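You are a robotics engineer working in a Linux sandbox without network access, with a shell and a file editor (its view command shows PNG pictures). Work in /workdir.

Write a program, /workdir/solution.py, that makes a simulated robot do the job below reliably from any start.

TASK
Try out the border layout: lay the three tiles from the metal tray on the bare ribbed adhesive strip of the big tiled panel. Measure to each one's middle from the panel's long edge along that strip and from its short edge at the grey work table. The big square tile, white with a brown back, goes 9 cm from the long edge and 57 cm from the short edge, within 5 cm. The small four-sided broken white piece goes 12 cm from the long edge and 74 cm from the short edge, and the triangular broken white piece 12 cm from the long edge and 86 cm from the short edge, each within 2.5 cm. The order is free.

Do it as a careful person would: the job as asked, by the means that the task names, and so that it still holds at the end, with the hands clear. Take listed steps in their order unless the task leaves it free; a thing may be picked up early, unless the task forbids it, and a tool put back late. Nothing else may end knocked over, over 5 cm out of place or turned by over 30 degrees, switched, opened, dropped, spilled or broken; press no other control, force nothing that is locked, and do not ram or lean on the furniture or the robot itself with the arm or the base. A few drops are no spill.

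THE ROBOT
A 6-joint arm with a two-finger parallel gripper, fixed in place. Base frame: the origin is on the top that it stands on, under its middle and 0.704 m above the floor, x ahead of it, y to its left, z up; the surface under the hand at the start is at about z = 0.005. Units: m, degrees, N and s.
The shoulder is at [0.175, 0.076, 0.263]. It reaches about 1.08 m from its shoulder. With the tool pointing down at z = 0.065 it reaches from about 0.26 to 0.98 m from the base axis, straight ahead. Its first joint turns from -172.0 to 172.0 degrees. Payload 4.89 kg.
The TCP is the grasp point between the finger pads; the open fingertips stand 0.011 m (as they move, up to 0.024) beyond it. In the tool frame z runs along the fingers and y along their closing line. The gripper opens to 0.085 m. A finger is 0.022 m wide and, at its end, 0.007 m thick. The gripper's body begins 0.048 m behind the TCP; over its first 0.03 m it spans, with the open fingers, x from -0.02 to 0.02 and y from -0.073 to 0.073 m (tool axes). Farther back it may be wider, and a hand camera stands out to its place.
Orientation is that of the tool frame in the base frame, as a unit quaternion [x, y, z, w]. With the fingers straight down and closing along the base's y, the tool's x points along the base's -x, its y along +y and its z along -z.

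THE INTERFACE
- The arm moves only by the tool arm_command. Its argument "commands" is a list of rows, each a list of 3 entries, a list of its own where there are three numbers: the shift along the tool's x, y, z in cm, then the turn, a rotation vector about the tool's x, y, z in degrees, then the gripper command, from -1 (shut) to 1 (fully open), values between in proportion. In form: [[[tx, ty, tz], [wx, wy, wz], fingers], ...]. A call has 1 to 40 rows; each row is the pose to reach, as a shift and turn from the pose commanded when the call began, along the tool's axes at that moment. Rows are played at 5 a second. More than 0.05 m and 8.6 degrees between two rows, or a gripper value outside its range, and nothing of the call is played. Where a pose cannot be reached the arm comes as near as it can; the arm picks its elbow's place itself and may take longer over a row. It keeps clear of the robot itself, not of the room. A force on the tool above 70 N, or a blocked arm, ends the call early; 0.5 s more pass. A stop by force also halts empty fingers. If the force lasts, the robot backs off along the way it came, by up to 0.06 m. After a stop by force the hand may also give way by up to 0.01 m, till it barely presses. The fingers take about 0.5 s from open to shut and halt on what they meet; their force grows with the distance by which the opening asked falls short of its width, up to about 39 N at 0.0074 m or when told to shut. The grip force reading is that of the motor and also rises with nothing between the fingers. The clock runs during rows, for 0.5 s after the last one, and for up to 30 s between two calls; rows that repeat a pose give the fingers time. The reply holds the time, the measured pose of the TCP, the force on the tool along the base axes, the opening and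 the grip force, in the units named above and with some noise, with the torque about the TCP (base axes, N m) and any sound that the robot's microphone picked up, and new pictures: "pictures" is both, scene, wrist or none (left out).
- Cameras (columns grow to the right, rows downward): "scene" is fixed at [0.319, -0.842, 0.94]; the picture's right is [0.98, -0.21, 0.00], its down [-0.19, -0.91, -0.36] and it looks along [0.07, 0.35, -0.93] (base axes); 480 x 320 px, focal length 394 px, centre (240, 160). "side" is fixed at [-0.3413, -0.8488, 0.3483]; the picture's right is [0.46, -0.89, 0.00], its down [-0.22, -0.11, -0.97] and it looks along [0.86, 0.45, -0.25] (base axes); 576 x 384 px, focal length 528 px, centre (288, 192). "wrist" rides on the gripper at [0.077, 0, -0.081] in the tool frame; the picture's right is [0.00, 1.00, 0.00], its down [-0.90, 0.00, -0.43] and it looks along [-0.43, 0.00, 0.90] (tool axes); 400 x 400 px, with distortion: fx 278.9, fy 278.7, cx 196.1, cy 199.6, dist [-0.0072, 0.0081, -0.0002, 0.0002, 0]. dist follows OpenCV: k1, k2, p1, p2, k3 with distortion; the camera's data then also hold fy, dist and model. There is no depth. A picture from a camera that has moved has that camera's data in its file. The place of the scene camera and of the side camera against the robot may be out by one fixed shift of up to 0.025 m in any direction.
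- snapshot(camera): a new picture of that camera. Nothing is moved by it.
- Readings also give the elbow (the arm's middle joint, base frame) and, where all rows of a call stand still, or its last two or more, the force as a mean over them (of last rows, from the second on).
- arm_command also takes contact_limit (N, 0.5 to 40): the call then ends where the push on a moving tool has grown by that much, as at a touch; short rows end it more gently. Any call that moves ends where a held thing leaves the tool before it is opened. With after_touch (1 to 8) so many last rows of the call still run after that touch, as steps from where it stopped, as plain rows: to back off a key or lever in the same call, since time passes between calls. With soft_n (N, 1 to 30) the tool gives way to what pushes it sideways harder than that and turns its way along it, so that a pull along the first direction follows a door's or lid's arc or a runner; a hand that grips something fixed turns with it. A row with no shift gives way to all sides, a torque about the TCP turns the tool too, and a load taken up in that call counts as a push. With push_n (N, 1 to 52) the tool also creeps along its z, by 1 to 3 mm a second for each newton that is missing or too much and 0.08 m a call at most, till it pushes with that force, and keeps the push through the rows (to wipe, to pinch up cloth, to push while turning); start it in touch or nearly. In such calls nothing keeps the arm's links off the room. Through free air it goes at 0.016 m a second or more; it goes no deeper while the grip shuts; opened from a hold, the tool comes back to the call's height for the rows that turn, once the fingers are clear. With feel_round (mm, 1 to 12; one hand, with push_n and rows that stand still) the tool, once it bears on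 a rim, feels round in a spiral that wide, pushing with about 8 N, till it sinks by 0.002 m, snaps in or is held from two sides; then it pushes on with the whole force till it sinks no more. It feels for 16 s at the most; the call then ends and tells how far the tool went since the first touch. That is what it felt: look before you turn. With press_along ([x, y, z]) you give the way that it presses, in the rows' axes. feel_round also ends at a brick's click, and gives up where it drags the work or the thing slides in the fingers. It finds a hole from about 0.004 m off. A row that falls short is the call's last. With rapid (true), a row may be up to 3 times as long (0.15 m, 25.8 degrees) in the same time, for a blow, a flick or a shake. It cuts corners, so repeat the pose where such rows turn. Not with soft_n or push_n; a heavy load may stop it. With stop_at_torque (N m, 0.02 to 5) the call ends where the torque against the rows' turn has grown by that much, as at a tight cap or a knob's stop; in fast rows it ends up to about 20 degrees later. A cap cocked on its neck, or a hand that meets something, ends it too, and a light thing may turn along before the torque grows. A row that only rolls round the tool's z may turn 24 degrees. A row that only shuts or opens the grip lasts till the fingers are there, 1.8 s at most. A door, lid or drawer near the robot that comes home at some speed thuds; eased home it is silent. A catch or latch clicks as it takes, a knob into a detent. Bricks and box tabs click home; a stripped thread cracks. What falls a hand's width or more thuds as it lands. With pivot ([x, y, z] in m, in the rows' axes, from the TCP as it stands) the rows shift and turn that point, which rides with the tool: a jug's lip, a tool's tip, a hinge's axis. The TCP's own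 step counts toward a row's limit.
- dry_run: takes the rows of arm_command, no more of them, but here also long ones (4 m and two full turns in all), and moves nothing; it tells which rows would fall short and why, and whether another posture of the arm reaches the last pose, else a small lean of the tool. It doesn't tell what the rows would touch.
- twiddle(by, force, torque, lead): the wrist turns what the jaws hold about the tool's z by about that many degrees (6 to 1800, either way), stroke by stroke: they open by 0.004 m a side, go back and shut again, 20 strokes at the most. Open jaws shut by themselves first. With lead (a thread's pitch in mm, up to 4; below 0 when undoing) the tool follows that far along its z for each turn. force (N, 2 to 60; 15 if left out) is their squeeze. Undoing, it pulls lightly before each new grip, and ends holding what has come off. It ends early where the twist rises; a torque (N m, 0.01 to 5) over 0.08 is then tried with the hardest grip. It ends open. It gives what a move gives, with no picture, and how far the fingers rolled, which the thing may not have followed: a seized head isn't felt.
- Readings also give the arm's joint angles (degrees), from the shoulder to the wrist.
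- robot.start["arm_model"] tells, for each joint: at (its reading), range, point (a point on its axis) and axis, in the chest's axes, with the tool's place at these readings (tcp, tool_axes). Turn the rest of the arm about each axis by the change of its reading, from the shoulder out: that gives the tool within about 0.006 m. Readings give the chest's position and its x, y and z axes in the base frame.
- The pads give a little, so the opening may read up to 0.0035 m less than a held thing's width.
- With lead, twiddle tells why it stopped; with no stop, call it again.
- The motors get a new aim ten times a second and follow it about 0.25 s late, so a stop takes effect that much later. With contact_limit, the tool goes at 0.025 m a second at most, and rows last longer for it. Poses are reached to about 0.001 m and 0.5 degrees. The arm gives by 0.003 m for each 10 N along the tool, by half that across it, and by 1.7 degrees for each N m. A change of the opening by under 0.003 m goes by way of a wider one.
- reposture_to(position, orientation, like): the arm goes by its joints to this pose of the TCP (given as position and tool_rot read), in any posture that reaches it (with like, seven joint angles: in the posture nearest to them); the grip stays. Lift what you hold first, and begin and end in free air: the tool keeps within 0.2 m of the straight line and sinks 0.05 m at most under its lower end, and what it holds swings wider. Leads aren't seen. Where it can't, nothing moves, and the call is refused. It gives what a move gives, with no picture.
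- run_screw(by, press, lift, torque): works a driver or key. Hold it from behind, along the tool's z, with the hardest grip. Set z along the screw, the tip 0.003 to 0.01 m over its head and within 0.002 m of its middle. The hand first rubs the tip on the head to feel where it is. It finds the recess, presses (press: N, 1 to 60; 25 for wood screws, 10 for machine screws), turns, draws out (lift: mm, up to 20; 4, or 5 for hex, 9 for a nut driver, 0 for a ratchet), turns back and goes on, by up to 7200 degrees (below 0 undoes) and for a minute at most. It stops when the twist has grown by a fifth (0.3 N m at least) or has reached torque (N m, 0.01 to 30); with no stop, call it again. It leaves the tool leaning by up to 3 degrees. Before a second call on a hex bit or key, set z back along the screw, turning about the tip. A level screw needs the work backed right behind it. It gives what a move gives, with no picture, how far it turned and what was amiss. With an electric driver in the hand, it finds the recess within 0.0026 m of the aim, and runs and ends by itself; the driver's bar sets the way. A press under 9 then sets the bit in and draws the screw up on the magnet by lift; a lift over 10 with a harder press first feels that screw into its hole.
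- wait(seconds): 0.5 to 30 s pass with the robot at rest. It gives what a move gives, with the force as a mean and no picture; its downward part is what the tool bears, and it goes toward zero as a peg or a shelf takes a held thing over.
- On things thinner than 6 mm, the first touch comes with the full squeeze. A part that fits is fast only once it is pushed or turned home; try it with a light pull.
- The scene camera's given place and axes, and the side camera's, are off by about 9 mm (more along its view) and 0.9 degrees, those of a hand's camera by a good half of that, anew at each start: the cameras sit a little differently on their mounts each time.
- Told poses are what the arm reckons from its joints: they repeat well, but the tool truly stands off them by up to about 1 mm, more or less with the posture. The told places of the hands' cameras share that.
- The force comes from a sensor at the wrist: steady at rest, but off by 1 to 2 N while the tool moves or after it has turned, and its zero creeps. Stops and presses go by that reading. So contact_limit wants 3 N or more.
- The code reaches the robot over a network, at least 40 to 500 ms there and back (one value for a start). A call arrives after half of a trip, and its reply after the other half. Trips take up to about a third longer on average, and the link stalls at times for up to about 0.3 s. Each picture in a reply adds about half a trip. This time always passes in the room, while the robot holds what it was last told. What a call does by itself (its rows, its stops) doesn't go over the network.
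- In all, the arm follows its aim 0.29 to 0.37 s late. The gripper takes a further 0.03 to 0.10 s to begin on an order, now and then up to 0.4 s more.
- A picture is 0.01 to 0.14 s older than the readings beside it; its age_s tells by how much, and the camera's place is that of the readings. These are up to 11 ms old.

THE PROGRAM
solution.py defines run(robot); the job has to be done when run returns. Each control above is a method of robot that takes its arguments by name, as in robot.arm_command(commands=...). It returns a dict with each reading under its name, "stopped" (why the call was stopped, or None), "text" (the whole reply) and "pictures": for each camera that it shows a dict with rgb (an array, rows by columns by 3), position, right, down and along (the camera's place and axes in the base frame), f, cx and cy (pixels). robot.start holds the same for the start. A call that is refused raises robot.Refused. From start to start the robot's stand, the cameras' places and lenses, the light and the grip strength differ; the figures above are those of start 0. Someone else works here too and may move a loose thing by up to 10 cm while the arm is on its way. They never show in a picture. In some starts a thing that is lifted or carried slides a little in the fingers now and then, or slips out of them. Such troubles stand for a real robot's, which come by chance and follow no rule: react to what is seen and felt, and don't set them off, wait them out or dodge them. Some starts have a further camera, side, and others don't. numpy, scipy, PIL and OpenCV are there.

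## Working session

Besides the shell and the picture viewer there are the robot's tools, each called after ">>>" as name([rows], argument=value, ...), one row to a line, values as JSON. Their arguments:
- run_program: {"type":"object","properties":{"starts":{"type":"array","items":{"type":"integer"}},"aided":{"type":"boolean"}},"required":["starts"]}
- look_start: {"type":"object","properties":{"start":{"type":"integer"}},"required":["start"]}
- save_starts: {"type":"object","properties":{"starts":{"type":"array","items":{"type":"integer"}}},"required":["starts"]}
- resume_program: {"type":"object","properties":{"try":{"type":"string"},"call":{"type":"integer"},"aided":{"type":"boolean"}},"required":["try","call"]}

Start 0 reads:
clock: 0.0
position: [0.4772, -0.3875, 0.3032]
tool_rot: [0.0, 1.0, 0.0, 0.0]
force: [0.0, 0.0, 0.0]
wrist_torque: [0.0, 0.0, 0.0]
opening: 0.0853
gripper_force: 0.0
joint angles: [-56.5, 11.5, 0.0, 98.5, 110.0, 90.0, -56.5]
elbow: [0.1132, -0.0668, 0.679]
chest position: [-0.0001, -0.0, 0.2629]
chest axes: [[1.0, 0.0, 0.0], [0.0, 1.0, 0.0], [0.0, 0.0, 1.0]]
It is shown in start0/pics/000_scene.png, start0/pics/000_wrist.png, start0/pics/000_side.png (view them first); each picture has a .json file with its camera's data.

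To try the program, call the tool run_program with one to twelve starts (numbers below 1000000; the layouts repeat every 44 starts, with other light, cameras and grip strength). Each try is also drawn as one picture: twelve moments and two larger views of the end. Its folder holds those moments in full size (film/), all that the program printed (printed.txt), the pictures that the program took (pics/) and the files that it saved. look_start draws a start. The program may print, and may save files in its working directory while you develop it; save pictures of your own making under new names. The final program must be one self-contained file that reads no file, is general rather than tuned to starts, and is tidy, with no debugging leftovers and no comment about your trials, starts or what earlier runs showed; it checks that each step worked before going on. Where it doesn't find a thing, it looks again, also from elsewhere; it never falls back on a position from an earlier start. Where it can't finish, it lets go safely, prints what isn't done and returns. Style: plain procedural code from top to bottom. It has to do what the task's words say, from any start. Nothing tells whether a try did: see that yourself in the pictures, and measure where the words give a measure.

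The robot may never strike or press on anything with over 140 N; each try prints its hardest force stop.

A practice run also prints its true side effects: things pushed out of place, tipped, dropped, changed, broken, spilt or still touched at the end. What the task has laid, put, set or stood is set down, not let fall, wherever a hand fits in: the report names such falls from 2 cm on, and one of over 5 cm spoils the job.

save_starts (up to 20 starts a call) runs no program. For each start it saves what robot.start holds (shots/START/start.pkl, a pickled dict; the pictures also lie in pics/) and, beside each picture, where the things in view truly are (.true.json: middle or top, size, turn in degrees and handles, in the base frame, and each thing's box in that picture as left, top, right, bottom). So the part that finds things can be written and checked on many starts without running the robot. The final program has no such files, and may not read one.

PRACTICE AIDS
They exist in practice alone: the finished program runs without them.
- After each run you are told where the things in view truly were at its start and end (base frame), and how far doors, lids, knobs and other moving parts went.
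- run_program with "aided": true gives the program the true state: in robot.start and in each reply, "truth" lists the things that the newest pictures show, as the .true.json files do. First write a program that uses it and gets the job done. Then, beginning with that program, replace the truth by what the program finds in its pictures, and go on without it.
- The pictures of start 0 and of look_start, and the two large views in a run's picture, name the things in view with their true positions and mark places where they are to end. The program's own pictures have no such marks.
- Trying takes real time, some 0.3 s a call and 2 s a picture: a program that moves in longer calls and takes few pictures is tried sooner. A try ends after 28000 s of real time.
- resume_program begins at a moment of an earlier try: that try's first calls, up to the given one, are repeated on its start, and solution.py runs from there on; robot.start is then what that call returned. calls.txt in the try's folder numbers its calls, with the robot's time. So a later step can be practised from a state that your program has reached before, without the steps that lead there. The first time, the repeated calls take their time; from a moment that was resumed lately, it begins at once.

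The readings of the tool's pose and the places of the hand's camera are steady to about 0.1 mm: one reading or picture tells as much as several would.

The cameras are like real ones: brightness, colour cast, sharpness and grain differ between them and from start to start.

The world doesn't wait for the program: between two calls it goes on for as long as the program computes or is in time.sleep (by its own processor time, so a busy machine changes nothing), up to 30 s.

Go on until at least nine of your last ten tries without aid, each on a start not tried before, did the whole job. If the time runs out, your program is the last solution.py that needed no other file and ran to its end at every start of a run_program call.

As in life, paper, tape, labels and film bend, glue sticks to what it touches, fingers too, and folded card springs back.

```bash
cd /workdir; ls -laR . | head -50; cat start0/pics/*.json
```

```text
.:
total 16
drwxr-xr-x  4 agent agent 4096 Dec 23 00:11 .
drwxr-xr-x 22 root  root  4096 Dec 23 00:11 ..
drwxr-xr-x  2 agent agent 4096 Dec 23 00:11 pics
drwxr-xr-x  3 agent agent 4096 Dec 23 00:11 start0

./pics:
total 8
drwxr-xr-x 2 agent agent 4096 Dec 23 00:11 .
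drwxr-xr-x 4 agent agent 4096 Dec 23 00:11 ..

./start0:
total 12
drwxr-xr-x 3 agent agent 4096 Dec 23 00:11 .
drwxr-xr-x 4 agent agent 4096 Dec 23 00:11 ..
drwxr-xr-x 2 agent agent 4096 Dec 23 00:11 pics

./start0/pics:
total 792
drwxr-xr-x 2 agent agent   4096 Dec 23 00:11 .
drwxr-xr-x 3 agent agent   4096 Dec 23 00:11 ..
-rw-r--r-- 1 agent agent    195 Jan  1  1970 000_scene.json
-rw-r--r-- 1 agent agent 266162 Jan  1  1970 000_scene.png
-rw-r--r-- 1 agent agent    199 Jan  1  1970 000_side.json
-rw-r--r-- 1 agent agent 294061 Jan  1  1970 000_side.png
-rw-r--r-- 1 agent agent    275 Jan  1  1970 000_wrist.json
-rw-r--r-- 1 agent agent 225594 Jan  1  1970 000_wrist.png
{"position": [0.319, -0.842, 0.94], "right": [0.9783, -0.2072, 0.0], "down": [-0.1934, -0.9131, -0.3589], "along": [0.0744, 0.3511, -0.9334], "f": 394.0, "cx": 240.0, "cy": 160.0, "age_s": 0.081}{"position": [-0.3413, -0.8488, 0.3483], "right": [0.463, -0.8864, 0.0], "down": [-0.2199, -0.1149, -0.9687], "along": [0.8587, 0.4485, -0.2481], "f": 527.5, "cx": 288.0, "cy": 192.0, "age_s": 0.107}{"position": [0.4004, -0.3875, 0.3847], "right": [-0.0001, 1.0, -0.0005], "down": [0.903, 0.0002, 0.4297], "along": [0.4297, -0.0004, -0.903], "f": 278.9, "cx": 196.1, "cy": 199.6, "fy": 278.7, "dist": [-0.0072, 0.0081, -0.0002, 0.0002, 0], "model": "radial", "age_s": 0.094}
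```

View /workdir/start0/pics/000_scene.png

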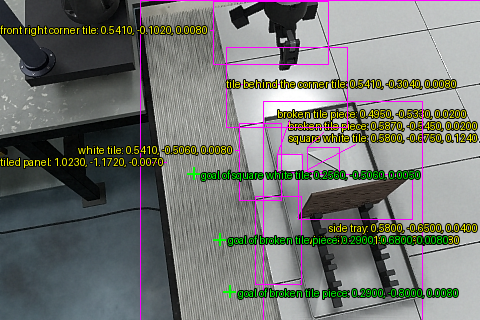

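View /workdir/start0/pics/000_wrist.png

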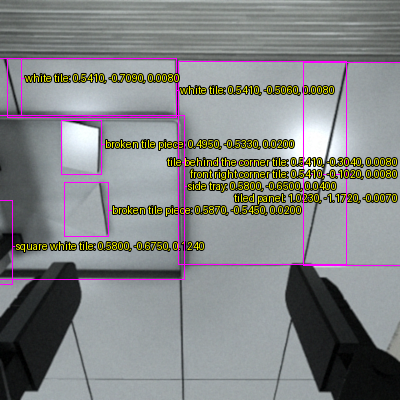

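View /workdir/start0/pics/000_side.png

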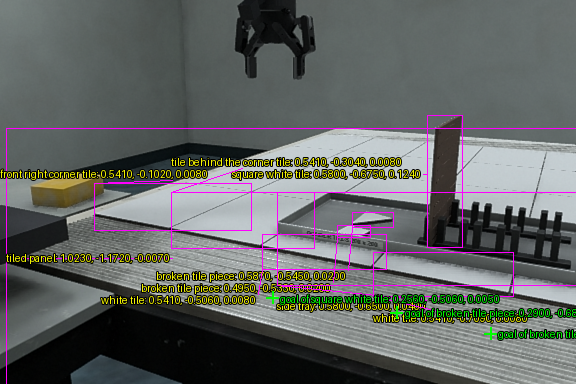

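>>> save_starts(starts=[0,1,2,3,4,5,6,7,8,9,10,11,12,13,14,15,16,17,18,19])

```text
shots/0: start.pkl, pics/000_scene.true.json, pics/000_wrist.true.json, pics/000_side.true.json
shots/1: start.pkl, pics/000_scene.true.json, pics/000_wrist.true.json, pics/000_side.true.json
shots/2: start.pkl, pics/000_scene.true.json, pics/000_wrist.true.json, pics/000_side.true.json
shots/3: start.pkl, pics/000_scene.true.json, pics/000_wrist.true.json, pics/000_side.true.json
shots/4: start.pkl, pics/000_scene.true.json, pics/000_wrist.true.json, pics/000_side.true.json
shots/5: start.pkl, pics/000_scene.true.json, pics/000_wrist.true.json, pics/000_side.true.json
shots/6: start.pkl, pics/000_scene.true.json, pics/000_wrist.true.json, pics/000_side.true.json
shots/7: start.pkl, pics/000_scene.true.json, pics/000_wrist.true.json, pics/000_side.true.json
shots/8: start.pkl, pics/000_scene.true.json, pics/000_wrist.true.json, pics/000_side.true.json
shots/9: start.pkl, pics/000_scene.true.json, pics/000_wrist.true.json, pics/000_side.true.json
shots/10: start.pkl, pics/000_scene.true.json, pics/000_wrist.true.json, pics/000_side.true.json
shots/11: start.pkl, pics/000_scene.true.json, pics/000_wrist.true.json, pics/000_side.true.json
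shots/12: start.pkl, pics/000_scene.true.json, pics/000_wrist.true.json, pics/000_side.true.json
shots/13: start.pkl, pics/000_scene.true.json, pics/000_wrist.true.json, pics/000_side.true.json
shots/14: start.pkl, pics/000_scene.true.json, pics/000_wrist.true.json, pics/000_side.true.json
shots/15: start.pkl, pics/000_scene.true.json, pics/000_wrist.true.json, pics/000_side.true.json
shots/16: start.pkl, pics/000_scene.true.json, pics/000_wrist.true.json, pics/000_side.true.json
shots/17: start.pkl, pics/000_scene.true.json, pics/000_wrist.true.json, pics/000_side.true.json
shots/18: start.pkl, pics/000_scene.true.json, pics/000_wrist.true.json, pics/000_side.true.json
shots/19: start.pkl, pics/000_scene.true.json, pics/000_wrist.true.json, pics/000_side.true.json
```

>>> look_start(start=1)

```text
clock: 0.0
position: [0.0211, -0.5608, 0.2791]
tool_rot: [0.001, 1.0, -0.001, 0.0]
force: [0.0, 0.0, 0.0]
wrist_torque: [0.0, 0.0, 0.0]
opening: 0.0853
gripper_force: 0.1
joint angles: [-107.7, 11.8, 0.0, 102.0, 113.9, 90.0, -107.7]
elbow: [0.0401, -0.0849, 0.6791]
chest position: [-0.0001, -0.0, 0.2631]
chest axes: [[1.0, -0.0004, 0.0], [0.0004, 1.0, 0.0], [0.0, 0.0, 1.0]]
pictures: runs/002_start1/pics/000_scene.png, runs/002_start1/pics/000_wrist.png, runs/002_start1/pics/000_side.png
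```

```bash
cd /workdir; ls shots/*/pics | head -30; for c in scene wrist side; do echo $c; cat shots/0/pics/000_$c.true.json; echo; done; python3 -c "
import pickle
d=pickle.load(open('shots/0/start.pkl','rb'))
for k,v in d.items():
    if k!='pictures': print(k,v)
for k,v in d['pictures'].items():
    print(k,{a:(b if a!='rgb' else b.shape) for a,b in v.items()})
"; nproc; free -g; python3 -c "import cv2,scipy,numpy,sys;print(cv2.__version__,scipy.__version__,numpy.__version__,sys.version)"; pip list 2>/dev/null
```

```text
shots/0/pics:
000_scene.json
000_scene.png
000_scene.true.json
000_side.json
000_side.png
000_side.true.json
000_wrist.json
000_wrist.png
000_wrist.true.json

shots/1/pics:
000_scene.json
000_scene.png
000_scene.true.json
000_side.json
000_side.png
000_side.true.json
000_wrist.json
000_wrist.png
000_wrist.true.json

shots/10/pics:
000_scene.json
000_scene.png
000_scene.true.json
000_side.json
000_side.png
000_side.true.json
000_wrist.json
scene
{"time_s": 0.0, "things": [{"name": "square white tile", "centre": [0.58, -0.675, 0.124], "size": [0.199, 0.199, 0.008], "yaw": -99.0, "tilt": 90, "foot_top_z": [0.024, 0.223], "box": [298, 174, 412, 219]}, {"name": "third border spot on the panel", "top": [0.286, -0.506, 0.005], "size": [0.2, 0.2], "yaw": -180.0}, {"name": "broken tile piece", "centre": [0.587, -0.545, 0.02], "size": [0.085, 0.06, 0.008], "yaw": 180.0, "tilt": 0, "foot_top_z": [0.016, 0.024], "box": [307, 147, 339, 171]}, {"name": "tiled panel", "centre": [1.023, -1.172, -0.007], "size": [1.695, 2.456, 0.022], "yaw": -180.0, "tilt": 0, "foot_top_z": [-0.018, 0.005], "box": [140, 0, 480, 320]}, {"name": "broken tile piece", "centre": [0.495, -0.533, 0.02], "size": [0.07, 0.055, 0.008], "yaw": 180.0, "tilt": 0, "foot_top_z": [0.016, 0.024],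 "box": [277, 154, 302, 172]}, {"name": "tile behind the corner tile", "centre": [0.541, -0.304, 0.008], "size": [0.3, 0.199, 0.008], "yaw": -180.0, "tilt": 0, "foot_top_z": [0.005, 0.012], "box": [226, 47, 347, 127]}, {"name": "white tile", "centre": [0.541, -0.506, 0.008], "size": [0.3, 0.199, 0.008], "yaw": -180.0, "tilt": 0, "foot_top_z": [0.005, 0.012], "box": [239, 123, 281, 200]}, {"name": "front right corner tile", "centre": [0.541, -0.102, 0.008], "size": [0.3, 0.199, 0.008], "yaw": -180.0, "tilt": 0, "foot_top_z": [0.005, 0.012], "box": [213, 1, 328, 64]}, {"name": "side tray", "centre": [0.58, -0.65, 0.04], "size": [0.5, 0.25, 0.055], "yaw": -90.0, "tilt": 0, "foot_top_z": [0.012, 0.067], "box": [263, 101, 422, 320]}, {"name": "white tile", "centre": [0.541, -0.709, 0.008], "size": [0.3, 0.199, 0.008], "yaw": 180.0, "tilt": 0, "foot_top_z": [0.005, 0.012], "box": [255, 196, 301, 284]}]}
wrist
{"time_s": 0.0, "things": [{"name": "square white tile", "centre": [0.58, -0.675, 0.124], "size": [0.199, 0.199, 0.008], "yaw": -99.0, "tilt": 90, "foot_top_z": [0.024, 0.223], "box": [-10, 200, 12, 284]}, {"name": "third border spot on the panel", "top": [0.286, -0.506, 0.005], "size": [0.2, 0.2], "yaw": -180.0}, {"name": "broken tile piece", "centre": [0.587, -0.545, 0.02], "size": [0.085, 0.06, 0.008], "yaw": 180.0, "tilt": 0, "foot_top_z": [0.016, 0.024], "box": [64, 182, 108, 236]}, {"name": "tiled panel", "centre": [1.023, -1.172, -0.007], "size": [1.695, 2.456, 0.022], "yaw": -180.0, "tilt": 0, "foot_top_z": [-0.018, 0.005], "box": [-11, -7, 403, 406]}, {"name": "broken tile piece", "centre": [0.495, -0.533, 0.02], "size": [0.07, 0.055, 0.008], "yaw": 180.0, "tilt": 0, "foot_top_z": [0.016, 0.024], "box": [61, 120, 101, 174]}, {"name": "tile behind the corner tile",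 "centre": [0.541, -0.304, 0.008], "size": [0.3, 0.199, 0.008], "yaw": -180.0, "tilt": 0, "foot_top_z": [0.005, 0.012], "box": [178, 61, 346, 264]}, {"name": "white tile", "centre": [0.541, -0.506, 0.008], "size": [0.3, 0.199, 0.008], "yaw": -180.0, "tilt": 0, "foot_top_z": [0.005, 0.012], "box": [7, 58, 176, 117]}, {"name": "front right corner tile", "centre": [0.541, -0.102, 0.008], "size": [0.3, 0.199, 0.008], "yaw": -180.0, "tilt": 0, "foot_top_z": [0.005, 0.012], "box": [303, 62, 402, 265]}, {"name": "side tray", "centre": [0.58, -0.65, 0.04], "size": [0.5, 0.25, 0.055], "yaw": -90.0, "tilt": 0, "foot_top_z": [0.012, 0.067], "box": [-10, 115, 184, 279]}, {"name": "white tile", "centre": [0.541, -0.709, 0.008], "size": [0.3, 0.199, 0.008], "yaw": 180.0, "tilt": 0, "foot_top_z": [0.005, 0.012], "box": [-10, 58, 21, 115]}]}
side
{"time_s": 0.0, "things": [{"name": "square white tile", "centre": [0.58, -0.675, 0.124], "size": [0.199, 0.199, 0.008], "yaw": -99.0, "tilt": 90, "foot_top_z": [0.024, 0.223], "box": [427, 115, 462, 247]}, {"name": "third border spot on the panel", "top": [0.286, -0.506, 0.005], "size": [0.2, 0.2], "yaw": -180.0}, {"name": "broken tile piece", "centre": [0.587, -0.545, 0.02], "size": [0.085, 0.06, 0.008], "yaw": 180.0, "tilt": 0, "foot_top_z": [0.016, 0.024], "box": [352, 212, 393, 227]}, {"name": "tiled panel", "centre": [1.023, -1.172, -0.007], "size": [1.695, 2.456, 0.022], "yaw": -180.0, "tilt": 0, "foot_top_z": [-0.018, 0.005], "box": [6, 128, 576, 384]}, {"name": "broken tile piece", "centre": [0.495, -0.533, 0.02], "size": [0.07, 0.055, 0.008], "yaw": 180.0, "tilt": 0, "foot_top_z": [0.016, 0.024], "box": [337, 225, 370, 237]}, {"name": "tile behind the corner tile", "centre": [0.541, -0.304, 0.008], "size": [0.3, 0.199, 0.008], "yaw":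 -180.0, "tilt": 0, "foot_top_z": [0.005, 0.012], "box": [171, 192, 314, 248]}, {"name": "white tile", "centre": [0.541, -0.506, 0.008], "size": [0.3, 0.199, 0.008], "yaw": -180.0, "tilt": 0, "foot_top_z": [0.005, 0.012], "box": [262, 234, 386, 269]}, {"name": "front right corner tile", "centre": [0.541, -0.102, 0.008], "size": [0.3, 0.199, 0.008], "yaw": -180.0, "tilt": 0, "foot_top_z": [0.005, 0.012], "box": [94, 183, 251, 230]}, {"name": "side tray", "centre": [0.58, -0.65, 0.04], "size": [0.5, 0.25, 0.055], "yaw": -90.0, "tilt": 0, "foot_top_z": [0.012, 0.067], "box": [277, 192, 576, 285]}, {"name": "white tile", "centre": [0.541, -0.709, 0.008], "size": [0.3, 0.199, 0.008], "yaw": 180.0, "tilt": 0, "foot_top_z": [0.005, 0.012], "box": [373, 252, 513, 296]}]}
stopped None
text clock: 0.0
position: [0.4772, -0.3875, 0.3032]
tool_rot: [0.0, 1.0, 0.0, 0.0]
force: [0.0, 0.0, 0.0]
wrist_torque: [0.0, 0.0, 0.0]
opening: 0.0853
gripper_force: 0.0
joint angles: [-56.5, 11.5, 0.0, 98.5, 110.0, 90.0, -56.5]
elbow: [0.1132, -0.0668, 0.679]
chest position: [-0.0001, -0.0, 0.2629]
chest axes: [[1.0, 0.0, 0.0], [0.0, 1.0, 0.0], [0.0, 0.0, 1.0]]
clock 0.0
position [0.4772, -0.3875, 0.3032]
tool_rot [0.0, 1.0, 0.0, 0.0]
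force [0.0, 0.0, 0.0]
wrist_torque [0.0, 0.0, 0.0]
opening 0.0853
gripper_force 0.0
joint angles [-56.5, 11.5, 0.0, 98.5, 110.0, 90.0, -56.5]
elbow [0.1132, -0.0668, 0.679]
chest position [-0.0001, -0.0, 0.2629]
chest axes [[1.0, 0.0, 0.0], [0.0, 1.0, 0.0], [0.0, 0.0, 1.0]]
arm_model {'at': [-56.51, 11.51, 0.0, 98.5, 110.02, 89.97, -56.52], 'range': [[-170.0, 170.0], [-95.0, 112.0], [0.0, 0.0], [2.0, 164.0], [-66.0, 273.0], [-170.0, 170.0], [-175.0, 175.0]], 'point': [[0.06, 0.0, 0.0], [0.1751, 0.0762, 0.0], [0.1751, 0.0762, 0.0], [0.1126, -0.0669, 0.4165], [0.3159, -0.374, 0.2823], [0.4218, -0.304, 0.2823], [0.477, -0.3873, 0.1824]], 'axis': [[0.0, 0.0, 1.0], [0.834, 0.5518, 0.0], [0.0, 0.0, 0.0], [0.834, 0.5518, 0.0], [-0.834, -0.5518, 0.0], [-0.5518, 0.834, -0.0001], [0.0004, 0.0001, -1.0]], 'slides': [False, False, False, False, False, False, False], 'tcp': [0.4771, -0.3873, 0.0403], 'tool_axes': [[-1.0, -0.0002, -0.0004], [-0.0002, 1.0, 0.0001], [0.0004, 0.0001, -1.0]]}
scene {'position': array([ 0.319, -0.842,  0.94 ]), 'right': array([ 0.9783, -0.2072,  0.    ]), 'down': array([-0.1934, -0.9131, -0.3589]), 'along': array([ 0.0744,  0.3511, -0.9334]), 'f': 394.0, 'cx': 240.0, 'cy': 160.0, 'age_s': 0.081, 'rgb': (320, 480, 3)}
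wrist {'position': array([ 0.4004, -0.3875,  0.3847]), 'right': array([-1.e-04,  1.e+00, -5.e-04]), 'down': array([9.030e-01, 2.000e-04, 4.297e-01]), 'along': array([ 4.297e-01, -4.000e-04, -9.030e-01]), 'f': 278.9, 'cx': 196.1, 'cy': 199.6, 'fy': 278.7, 'dist': array([-0.0072,  0.0081, -0.0002,  0.0002,  0.    ]), 'model': 'radial', 'age_s': 0.094, 'rgb': (400, 400, 3)}
side {'position': array([-0.3413, -0.8488,  0.3483]), 'right': array([ 0.463 , -0.8864,  0.    ]), 'down': array([-0.2199, -0.1149, -0.9687]), 'along': array([ 0.8587,  0.4485, -0.2481]), 'f': 527.5, 'cx': 288.0, 'cy': 192.0, 'age_s': 0.107, 'rgb': (384, 576, 3)}
2
               total        used        free      shared  buff/cache   available
Mem:               3           0           3           0           0           3
Swap:              0           0           0
4.12.0 1.16.1 2.3.5 3.13.15 (main, Aug  5 2026, 12:25:43) [GCC 15.3.0]
```

>>> save_starts(starts=[20,21,22,23,24,25,26,27,28,29,30,31,32,33,34,35,36,37,38,39])

```text
shots/20: start.pkl, pics/000_scene.true.json, pics/000_wrist.true.json, pics/000_side.true.json
shots/21: start.pkl, pics/000_scene.true.json, pics/000_wrist.true.json, pics/000_side.true.json
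shots/22: start.pkl, pics/000_scene.true.json, pics/000_wrist.true.json, pics/000_side.true.json
shots/23: start.pkl, pics/000_scene.true.json, pics/000_wrist.true.json, pics/000_side.true.json
shots/24: start.pkl, pics/000_scene.true.json, pics/000_wrist.true.json, pics/000_side.true.json
shots/25: start.pkl, pics/000_scene.true.json, pics/000_wrist.true.json, pics/000_side.true.json
shots/26: start.pkl, pics/000_scene.true.json, pics/000_wrist.true.json, pics/000_side.true.json
shots/27: start.pkl, pics/000_scene.true.json, pics/000_wrist.true.json, pics/000_side.true.json
shots/28: start.pkl, pics/000_scene.true.json, pics/000_wrist.true.json, pics/000_side.true.json
shots/29: start.pkl, pics/000_scene.true.json, pics/000_wrist.true.json, pics/000_side.true.json
shots/30: start.pkl, pics/000_scene.true.json, pics/000_wrist.true.json, pics/000_side.true.json
shots/31: start.pkl, pics/000_scene.true.json, pics/000_wrist.true.json, pics/000_side.true.json
shots/32: start.pkl, pics/000_scene.true.json, pics/000_wrist.true.json, pics/000_side.true.json
shots/33: start.pkl, pics/000_scene.true.json, pics/000_wrist.true.json, pics/000_side.true.json
shots/34: start.pkl, pics/000_scene.true.json, pics/000_wrist.true.json, pics/000_side.true.json
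shots/35: start.pkl, pics/000_scene.true.json, pics/000_wrist.true.json, pics/000_side.true.json
shots/36: start.pkl, pics/000_scene.true.json, pics/000_wrist.true.json, pics/000_side.true.json
shots/37: start.pkl, pics/000_scene.true.json, pics/000_wrist.true.json, pics/000_side.true.json
shots/38: start.pkl, pics/000_scene.true.json, pics/000_wrist.true.json, pics/000_side.true.json
shots/39: start.pkl, pics/000_scene.true.json, pics/000_wrist.true.json, pics/000_side.true.json
```

>>> save_starts(starts=[40,41,42,43,44,45,46,47,48,49,50,51,52,53,54,55,56,57,58,59])

```text
shots/40: start.pkl, pics/000_scene.true.json, pics/000_wrist.true.json, pics/000_side.true.json
shots/41: start.pkl, pics/000_scene.true.json, pics/000_wrist.true.json, pics/000_side.true.json
shots/42: start.pkl, pics/000_scene.true.json, pics/000_wrist.true.json, pics/000_side.true.json
shots/43: start.pkl, pics/000_scene.true.json, pics/000_wrist.true.json, pics/000_side.true.json
shots/44: start.pkl, pics/000_scene.true.json, pics/000_wrist.true.json, pics/000_side.true.json
shots/45: start.pkl, pics/000_scene.true.json, pics/000_wrist.true.json, pics/000_side.true.json
shots/46: start.pkl, pics/000_scene.true.json, pics/000_wrist.true.json, pics/000_side.true.json
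shots/47: start.pkl, pics/000_scene.true.json, pics/000_wrist.true.json, pics/000_side.true.json
shots/48: start.pkl, pics/000_scene.true.json, pics/000_wrist.true.json, pics/000_side.true.json
shots/49: start.pkl, pics/000_scene.true.json, pics/000_wrist.true.json, pics/000_side.true.json
shots/50: start.pkl, pics/000_scene.true.json, pics/000_wrist.true.json, pics/000_side.true.json
shots/51: start.pkl, pics/000_scene.true.json, pics/000_wrist.true.json, pics/000_side.true.json
shots/52: start.pkl, pics/000_scene.true.json, pics/000_wrist.true.json, pics/000_side.true.json
shots/53: start.pkl, pics/000_scene.true.json, pics/000_wrist.true.json, pics/000_side.true.json
shots/54: start.pkl, pics/000_scene.true.json, pics/000_wrist.true.json, pics/000_side.true.json
shots/55: start.pkl, pics/000_scene.true.json, pics/000_wrist.true.json, pics/000_side.true.json
shots/56: start.pkl, pics/000_scene.true.json, pics/000_wrist.true.json, pics/000_side.true.json
shots/57: start.pkl, pics/000_scene.true.json, pics/000_wrist.true.json, pics/000_side.true.json
shots/58: start.pkl, pics/000_scene.true.json, pics/000_wrist.true.json, pics/000_side.true.json
shots/59: start.pkl, pics/000_scene.true.json, pics/000_wrist.true.json, pics/000_side.true.json
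```

```bash
cd /workdir; mkdir -p dev; cat > dev/common.py <<'E'
import pickle, json, glob, numpy as np, cv2, os
def load(s):
    return pickle.load(open(f'/workdir/shots/{s}/start.pkl','rb'))
def truth(s):
    out={}
    for f in glob.glob(f'/workdir/shots/{s}/pics/*.true.json'):
        for t in json.load(open(f))['things']:
            n=t['name']
            if n=='broken tile piece': n='tri' if t['size'][0]>0.08 else 'quad'
            if n=='white tile': continue
            out[n]=t
    return out
def save(name,rgb):
    cv2.imwrite(name,np.ascontiguousarray(rgb[...,::-1]) if rgb.ndim==3 else rgb)
def montage(ims,cols):
    h=max(i.shape[0] for i in ims); w=max(i.shape[1] for i in ims)
    rows=(len(ims)+cols-1)//cols
    M=np.zeros((rows*h,cols*w,3),np.uint8)
    for k,i in enumerate(ims):
        if i.ndim==2: i=np.dstack([i]*3)
        M[k//cols*h:k//cols*h+i.shape[0],k%cols*w:k%cols*w+i.shape[1]]=i
    return M
E
cat > dev/t1.py <<'E'
from common import *
names=set()
for s in range(60):
    d=load(s); T=truth(s); names|=set(T)
    P=T['tiled panel']; a=np.radians(P['yaw']+180); R=np.array([[np.cos(a),-np.sin(a)],[np.sin(a),np.cos(a)]])
    c=np.array(P['centre'][:2])+R@[-P['size'][0]/2,P['size'][1]/2]
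    def f(n):
        if n not in T: return n+' -'
        t=T[n]; p=R.T@(np.array(t['centre'][:2])-c)
        return f"{n[:4]} {p[0]:.3f} {p[1]:.3f} {t['centre'][2]-P['foot_top_z'][1]:.3f} y{(t['yaw']-P['yaw'])%360:.0f} t{t['tilt']}"
    print(s,len(d['pictures']),'tcp',d['position'],'corner',c.round(3),'yaw',(P['yaw']+360)%360-180,'z',P['foot_top_z'][1],'|',f('square white tile'),'|',f('quad'),'|',f('tri'),'|',f('side tray'))
print(names)
E
cd dev; python3 t1.py
```

```text
0 3 tcp [0.4772, -0.3875, 0.3032] corner [0.175 0.056] yaw 0.0 z 0.005 | squa 0.405 -0.731 0.119 y81 t90 | quad 0.320 -0.589 0.015 y0 t0 | tri 0.412 -0.601 0.015 y0 t0 | side 0.405 -0.706 0.035 y90 t0
1 3 tcp [0.0211, -0.5608, 0.2791] corner [ 0.125 -0.044] yaw 0.0 z 0.005 | squa 0.405 -0.731 0.119 y81 t90 | quad 0.320 -0.589 0.015 y0 t0 | tri 0.412 -0.601 0.015 y0 t0 | side tray -
2 3 tcp [-0.1549, -0.7604, 0.2826] corner [0.125 0.006] yaw 0.0 z 0.005 | squa 0.405 -0.731 0.119 y81 t90 | quad 0.320 -0.589 0.015 y0 t0 | tri 0.412 -0.601 0.015 y0 t0 | side tray -
3 3 tcp [0.0038, -0.5631, 0.2843] corner [0.175 0.056] yaw 0.0 z 0.005 | squa 0.405 -0.731 0.119 y81 t90 | quad 0.320 -0.589 0.015 y0 t0 | tri 0.412 -0.601 0.015 y0 t0 | side tray -
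4 3 tcp [-0.1193, -0.7665, 0.3604] corner [ 0.125 -0.044] yaw 0.0 z 0.005 | squa 0.405 -0.731 0.119 y81 t90 | quad 0.320 -0.589 0.015 y0 t0 | tri 0.412 -0.601 0.015 y0 t0 | side tray -
5 3 tcp [0.4232, -0.3492, 0.3463] corner [0.125 0.006] yaw 0.0 z 0.005 | squa 0.405 -0.731 0.119 y81 t90 | quad 0.320 -0.589 0.015 y0 t0 | tri 0.412 -0.601 0.015 y0 t0 | side tray -
6 3 tcp [0.0291, -0.56, 0.3011] corner [0.175 0.056] yaw 0.0 z 0.005 | squa 0.405 -0.731 0.119 y81 t90 | quad 0.320 -0.589 0.015 y0 t0 | tri 0.412 -0.601 0.015 y0 t0 | side tray -
7 3 tcp [0.3885, -0.411, 0.3275] corner [ 0.125 -0.044] yaw 0.0 z 0.005 | squa 0.405 -0.731 0.119 y81 t90 | quad 0.320 -0.589 0.015 y0 t0 | tri 0.412 -0.601 0.015 y0 t0 | side tray -
8 3 tcp [-0.001, -0.5798, 0.308] corner [0.125 0.006] yaw 0.0 z 0.005 | squa 0.405 -0.731 0.119 y81 t90 | quad 0.320 -0.589 0.015 y0 t0 | tri 0.412 -0.601 0.015 y0 t0 | side tray -
9 3 tcp [0.0543, -0.6338, 0.3604] corner [0.175 0.056] yaw 0.0 z 0.005 | squa 0.405 -0.731 0.119 y81 t90 | quad 0.320 -0.589 0.015 y0 t0 | tri 0.412 -0.601 0.015 y0 t0 | side tray -
10 3 tcp [0.1184, -0.5256, 0.3339] corner [ 0.125 -0.044] yaw 0.0 z 0.005 | squa 0.405 -0.731 0.119 y81 t90 | quad 0.320 -0.589 0.015 y0 t0 | tri 0.412 -0.601 0.015 y0 t0 | side tray -
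11 3 tcp [0.5487, -0.3007, 0.3584] corner [0.125 0.006] yaw 0.0 z 0.005 | squa 0.405 -0.731 0.119 y81 t90 | quad 0.320 -0.589 0.015 y0 t0 | tri 0.412 -0.601 0.015 y0 t0 | side tray -
12 3 tcp [0.0045, -0.4565, 0.3065] corner [0.175 0.056] yaw 0.0 z 0.005 | squa 0.405 -0.731 0.119 y81 t90 | quad 0.320 -0.589 0.015 y0 t0 | tri 0.412 -0.601 0.015 y0 t0 | side tray -
13 3 tcp [0.4896, -0.1737, 0.327] corner [ 0.125 -0.044] yaw 0.0 z 0.005 | squa 0.405 -0.731 0.119 y81 t90 | quad 0.320 -0.589 0.015 y0 t0 | tri 0.412 -0.601 0.015 y0 t0 | side tray -
14 3 tcp [0.0142, -0.5555, 0.3499] corner [0.125 0.006] yaw 0.0 z 0.005 | squa 0.405 -0.731 0.119 y81 t90 | quad 0.320 -0.589 0.015 y0 t0 | tri 0.412 -0.601 0.015 y0 t0 | side tray -
15 3 tcp [0.3651, -0.315, 0.346] corner [0.175 0.056] yaw 0.0 z 0.005 | squa 0.405 -0.731 0.119 y81 t90 | quad 0.320 -0.589 0.015 y0 t0 | tri 0.412 -0.601 0.015 y0 t0 | side tray -
16 3 tcp [0.2246, -0.4526, 0.315] corner [ 0.125 -0.044] yaw 0.0 z 0.005 | squa 0.405 -0.731 0.119 y81 t90 | quad 0.320 -0.589 0.015 y0 t0 | tri 0.412 -0.601 0.015 y0 t0 | side tray -
17 3 tcp [0.0095, -0.5604, 0.2716] corner [0.125 0.006] yaw 0.0 z 0.005 | squa 0.405 -0.731 0.119 y81 t90 | quad 0.320 -0.589 0.015 y0 t0 | tri 0.412 -0.601 0.015 y0 t0 | side tray -
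18 3 tcp [0.1433, -0.6233, 0.2651] corner [0.175 0.056] yaw 0.0 z 0.005 | squa 0.405 -0.731 0.119 y81 t90 | quad 0.320 -0.589 0.015 y0 t0 | tri 0.412 -0.601 0.015 y0 t0 | side tray -
19 3 tcp [0.2737, -0.5378, 0.3054] corner [ 0.125 -0.044] yaw 0.0 z 0.005 | squa 0.405 -0.731 0.119 y81 t90 | quad 0.320 -0.589 0.015 y0 t0 | tri 0.412 -0.601 0.015 y0 t0 | side tray -
20 3 tcp [0.3302, -0.4785, 0.3403] corner [0.125 0.006] yaw 0.0 z 0.005 | squa 0.405 -0.731 0.119 y81 t90 | quad 0.320 -0.589 0.015 y0 t0 | tri 0.412 -0.601 0.015 y0 t0 | side tray -
21 3 tcp [0.2123, -0.5753, 0.3615] corner [ 0.125 -0.044] yaw 0.0 z 0.005 | squa 0.405 -0.731 0.119 y81 t90 | quad 0.320 -0.589 0.015 y0 t0 | tri 0.412 -0.601 0.015 y0 t0 | side tray -
22 3 tcp [-0.1862, -0.7532, 0.344] corner [0.125 0.006] yaw 0.0 z 0.005 | squa 0.405 -0.731 0.119 y81 t90 | quad 0.320 -0.589 0.015 y0 t0 | tri 0.412 -0.601 0.015 y0 t0 | side tray -
23 3 tcp [0.5088, -0.2838, 0.3122] corner [ 0.125 -0.044] yaw 0.0 z 0.005 | squa 0.405 -0.731 0.119 y81 t90 | quad 0.320 -0.589 0.015 y0 t0 | tri 0.412 -0.601 0.015 y0 t0 | side tray -
24 3 tcp [0.036, -0.5595, 0.2918] corner [0.125 0.006] yaw 0.0 z 0.005 | squa 0.405 -0.731 0.119 y81 t90 | quad 0.320 -0.589 0.015 y0 t0 | tri 0.412 -0.601 0.015 y0 t0 | side tray -
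25 3 tcp [0.1786, -0.393, 0.3172] corner [ 0.125 -0.044] yaw 0.0 z 0.005 | squa 0.405 -0.731 0.119 y81 t90 | quad 0.320 -0.589 0.015 y0 t0 | tri 0.412 -0.601 0.015 y0 t0 | side tray -
26 3 tcp [-0.2065, -0.7481, 0.2349] corner [0.125 0.006] yaw 0.0 z 0.005 | squa 0.405 -0.731 0.119 y81 t90 | quad 0.320 -0.589 0.015 y0 t0 | tri 0.412 -0.601 0.015 y0 t0 | side tray -
27 3 tcp [0.588, -0.2557, 0.2879] corner [ 0.125 -0.044] yaw 0.0 z 0.005 | squa 0.405 -0.731 0.119 y81 t90 | quad 0.320 -0.589 0.015 y0 t0 | tri 0.412 -0.601 0.015 y0 t0 | side tray -
28 3 tcp [0.4635, -0.4028, 0.3185] corner [0.125 0.006] yaw 0.0 z 0.005 | squa 0.405 -0.731 0.119 y81 t90 | quad 0.320 -0.589 0.015 y0 t0 | tri 0.412 -0.601 0.015 y0 t0 | side 0.405 -0.706 0.035 y90 t0
29 3 tcp [0.1502, -0.5748, 0.2913] corner [ 0.125 -0.044] yaw 0.0 z 0.005 | squa 0.405 -0.731 0.119 y81 t90 | quad 0.320 -0.589 0.015 y0 t0 | tri 0.412 -0.601 0.015 y0 t0 | side tray -
30 3 tcp [0.1989, -0.4203, 0.3191] corner [0.125 0.006] yaw 0.0 z 0.005 | squa 0.405 -0.731 0.119 y81 t90 | quad 0.320 -0.589 0.015 y0 t0 | tri 0.412 -0.601 0.015 y0 t0 | side tray -
31 3 tcp [0.4643, -0.2754, 0.2651] corner [ 0.125 -0.044] yaw 0.0 z 0.005 | squa 0.405 -0.731 0.119 y81 t90 | quad 0.320 -0.589 0.015 y0 t0 | tri 0.412 -0.601 0.015 y0 t0 | side tray -
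32 3 tcp [0.4917, -0.3522, 0.3561] corner [0.125 0.006] yaw 0.0 z 0.005 | squa 0.405 -0.731 0.119 y81 t90 | quad 0.320 -0.589 0.015 y0 t0 | tri 0.412 -0.601 0.015 y0 t0 | side tray -
33 3 tcp [0.3362, -0.4066, 0.2848] corner [ 0.125 -0.044] yaw 0.0 z 0.005 | squa 0.405 -0.731 0.119 y81 t90 | quad 0.320 -0.589 0.015 y0 t0 | tri 0.412 -0.601 0.015 y0 t0 | side tray -
34 3 tcp [-0.1874, -0.7525, 0.3482] corner [0.125 0.006] yaw 0.0 z 0.005 | squa 0.405 -0.731 0.119 y81 t90 | quad 0.320 -0.589 0.015 y0 t0 | tri 0.412 -0.601 0.015 y0 t0 | side tray -
35 3 tcp [0.3514, -0.3648, 0.3023] corner [ 0.125 -0.044] yaw 0.0 z 0.005 | squa 0.405 -0.731 0.119 y81 t90 | quad 0.320 -0.589 0.015 y0 t0 | tri 0.412 -0.601 0.015 y0 t0 | side tray -
36 3 tcp [-0.0346, -0.559, 0.2863] corner [0.125 0.006] yaw 0.0 z 0.005 | squa 0.405 -0.731 0.119 y81 t90 | quad 0.320 -0.589 0.015 y0 t0 | tri 0.412 -0.601 0.015 y0 t0 | side tray -
37 3 tcp [0.2829, -0.5317, 0.3589] corner [0.125 0.006] yaw 0.0 z 0.005 | squa 0.405 -0.731 0.119 y81 t90 | quad 0.320 -0.589 0.015 y0 t0 | tri 0.412 -0.601 0.015 y0 t0 | side tray -
38 3 tcp [-0.1103, -0.7678, 0.3006] corner [0.125 0.006] yaw 0.0 z 0.005 | squa 0.405 -0.731 0.119 y81 t90 | quad 0.320 -0.589 0.015 y0 t0 | tri 0.412 -0.601 0.015 y0 t0 | side tray -
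39 3 tcp [0.4631, -0.3506, 0.35] corner [0.125 0.006] yaw 0.0 z 0.005 | squa 0.405 -0.731 0.119 y81 t90 | quad 0.320 -0.589 0.015 y0 t0 | tri 0.412 -0.601 0.015 y0 t0 | side tray -
40 3 tcp [-0.0051, -0.526, 0.3178] corner [0.125 0.006] yaw 0.0 z 0.005 | squa 0.405 -0.731 0.119 y81 t90 | quad 0.320 -0.589 0.015 y0 t0 | tri 0.412 -0.601 0.015 y0 t0 | side tray -
41 3 tcp [0.0936, -0.5468, 0.2897] corner [0.125 0.006] yaw 0.0 z 0.005 | squa 0.405 -0.731 0.119 y81 t90 | quad 0.320 -0.589 0.015 y0 t0 | tri 0.412 -0.601 0.015 y0 t0 | side tray -
42 3 tcp [0.3825, -0.2795, 0.3564] corner [0.125 0.006] yaw 0.0 z 0.005 | squa 0.405 -0.731 0.119 y81 t90 | quad 0.320 -0.589 0.015 y0 t0 | tri 0.412 -0.601 0.015 y0 t0 | side tray -
43 3 tcp [0.0059, -0.5506, 0.3062] corner [0.125 0.006] yaw 0.0 z 0.005 | squa 0.405 -0.731 0.119 y81 t90 | quad 0.320 -0.589 0.015 y0 t0 | tri 0.412 -0.601 0.015 y0 t0 | side tray -
44 3 tcp [0.0299, -0.4474, 0.3097] corner [0.175 0.056] yaw 0.0 z 0.005 | squa 0.405 -0.731 0.119 y81 t90 | quad 0.320 -0.589 0.015 y0 t0 | tri 0.412 -0.601 0.015 y0 t0 | side tray -
45 3 tcp [0.4243, -0.175, 0.3105] corner [ 0.125 -0.044] yaw 0.0 z 0.005 | squa 0.405 -0.731 0.119 y81 t90 | quad 0.320 -0.589 0.015 y0 t0 | tri 0.412 -0.601 0.015 y0 t0 | side tray -
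46 3 tcp [-0.0342, -0.5332, 0.3626] corner [0.125 0.006] yaw 0.0 z 0.005 | squa 0.405 -0.731 0.119 y81 t90 | quad 0.320 -0.589 0.015 y0 t0 | tri 0.412 -0.601 0.015 y0 t0 | side tray -
47 3 tcp [0.0639, -0.4633, 0.3292] corner [0.175 0.056] yaw 0.0 z 0.005 | squa 0.405 -0.731 0.119 y81 t90 | quad 0.320 -0.589 0.015 y0 t0 | tri 0.412 -0.601 0.015 y0 t0 | side tray -
48 3 tcp [0.5184, -0.181, 0.3329] corner [ 0.125 -0.044] yaw 0.0 z 0.005 | squa 0.405 -0.731 0.119 y81 t90 | quad 0.320 -0.589 0.015 y0 t0 | tri 0.412 -0.601 0.015 y0 t0 | side tray -
49 3 tcp [0.3041, -0.48, 0.2989] corner [0.125 0.006] yaw 0.0 z 0.005 | squa 0.405 -0.731 0.119 y81 t90 | quad 0.320 -0.589 0.015 y0 t0 | tri 0.412 -0.601 0.015 y0 t0 | side 0.405 -0.706 0.035 y90 t0
50 3 tcp [0.4686, -0.1724, 0.3579] corner [0.175 0.056] yaw 0.0 z 0.005 | squa 0.405 -0.731 0.119 y81 t90 | quad 0.320 -0.589 0.015 y0 t0 | tri 0.412 -0.601 0.015 y0 t0 | side tray -
51 3 tcp [0.4305, -0.238, 0.3246] corner [ 0.125 -0.044] yaw 0.0 z 0.005 | squa 0.405 -0.731 0.119 y81 t90 | quad 0.320 -0.589 0.015 y0 t0 | tri 0.412 -0.601 0.015 y0 t0 | side tray -
52 3 tcp [0.4625, -0.1764, 0.308] corner [0.125 0.006] yaw 0.0 z 0.005 | squa 0.405 -0.731 0.119 y81 t90 | quad 0.320 -0.589 0.015 y0 t0 | tri 0.412 -0.601 0.015 y0 t0 | side tray -
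53 3 tcp [0.5937, -0.1764, 0.3567] corner [0.175 0.056] yaw 0.0 z 0.005 | squa 0.405 -0.731 0.119 y81 t90 | quad 0.320 -0.589 0.015 y0 t0 | tri 0.412 -0.601 0.015 y0 t0 | side tray -
54 3 tcp [0.3385, -0.3433, 0.358] corner [ 0.125 -0.044] yaw 0.0 z 0.005 | squa 0.405 -0.731 0.119 y81 t90 | quad 0.320 -0.589 0.015 y0 t0 | tri 0.412 -0.601 0.015 y0 t0 | side tray -
55 3 tcp [0.3875, -0.242, 0.3242] corner [0.125 0.006] yaw 0.0 z 0.005 | squa 0.405 -0.731 0.119 y81 t90 | quad 0.320 -0.589 0.015 y0 t0 | tri 0.412 -0.601 0.015 y0 t0 | side tray -
56 3 tcp [0.0464, -0.5583, 0.3584] corner [0.175 0.056] yaw 0.0 z 0.005 | squa 0.405 -0.731 0.119 y81 t90 | quad 0.320 -0.589 0.015 y0 t0 | tri 0.412 -0.601 0.015 y0 t0 | side tray -
57 3 tcp [0.5086, -0.2966, 0.2968] corner [ 0.125 -0.044] yaw 0.0 z 0.005 | squa 0.405 -0.731 0.119 y81 t90 | quad 0.320 -0.589 0.015 y0 t0 | tri 0.412 -0.601 0.015 y0 t0 | side tray -
58 3 tcp [0.3813, -0.2047, 0.3267] corner [0.125 0.006] yaw 0.0 z 0.005 | squa 0.405 -0.731 0.119 y81 t90 | quad 0.320 -0.589 0.015 y0 t0 | tri 0.412 -0.601 0.015 y0 t0 | side tray -
59 3 tcp [-0.1306, -0.7649, 0.2796] corner [0.175 0.056] yaw 0.0 z 0.005 | squa 0.405 -0.731 0.119 y81 t90 | quad 0.320 -0.589 0.015 y0 t0 | tri 0.412 -0.601 0.015 y0 t0 | side tray -
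{'tiled panel', 'square white tile', 'side tray', 'tile behind the corner tile', 'tiling sponge', 'tile left of the corner tile', 'tri', 'front right corner tile', 'quad', 'third border spot on the panel'}
```

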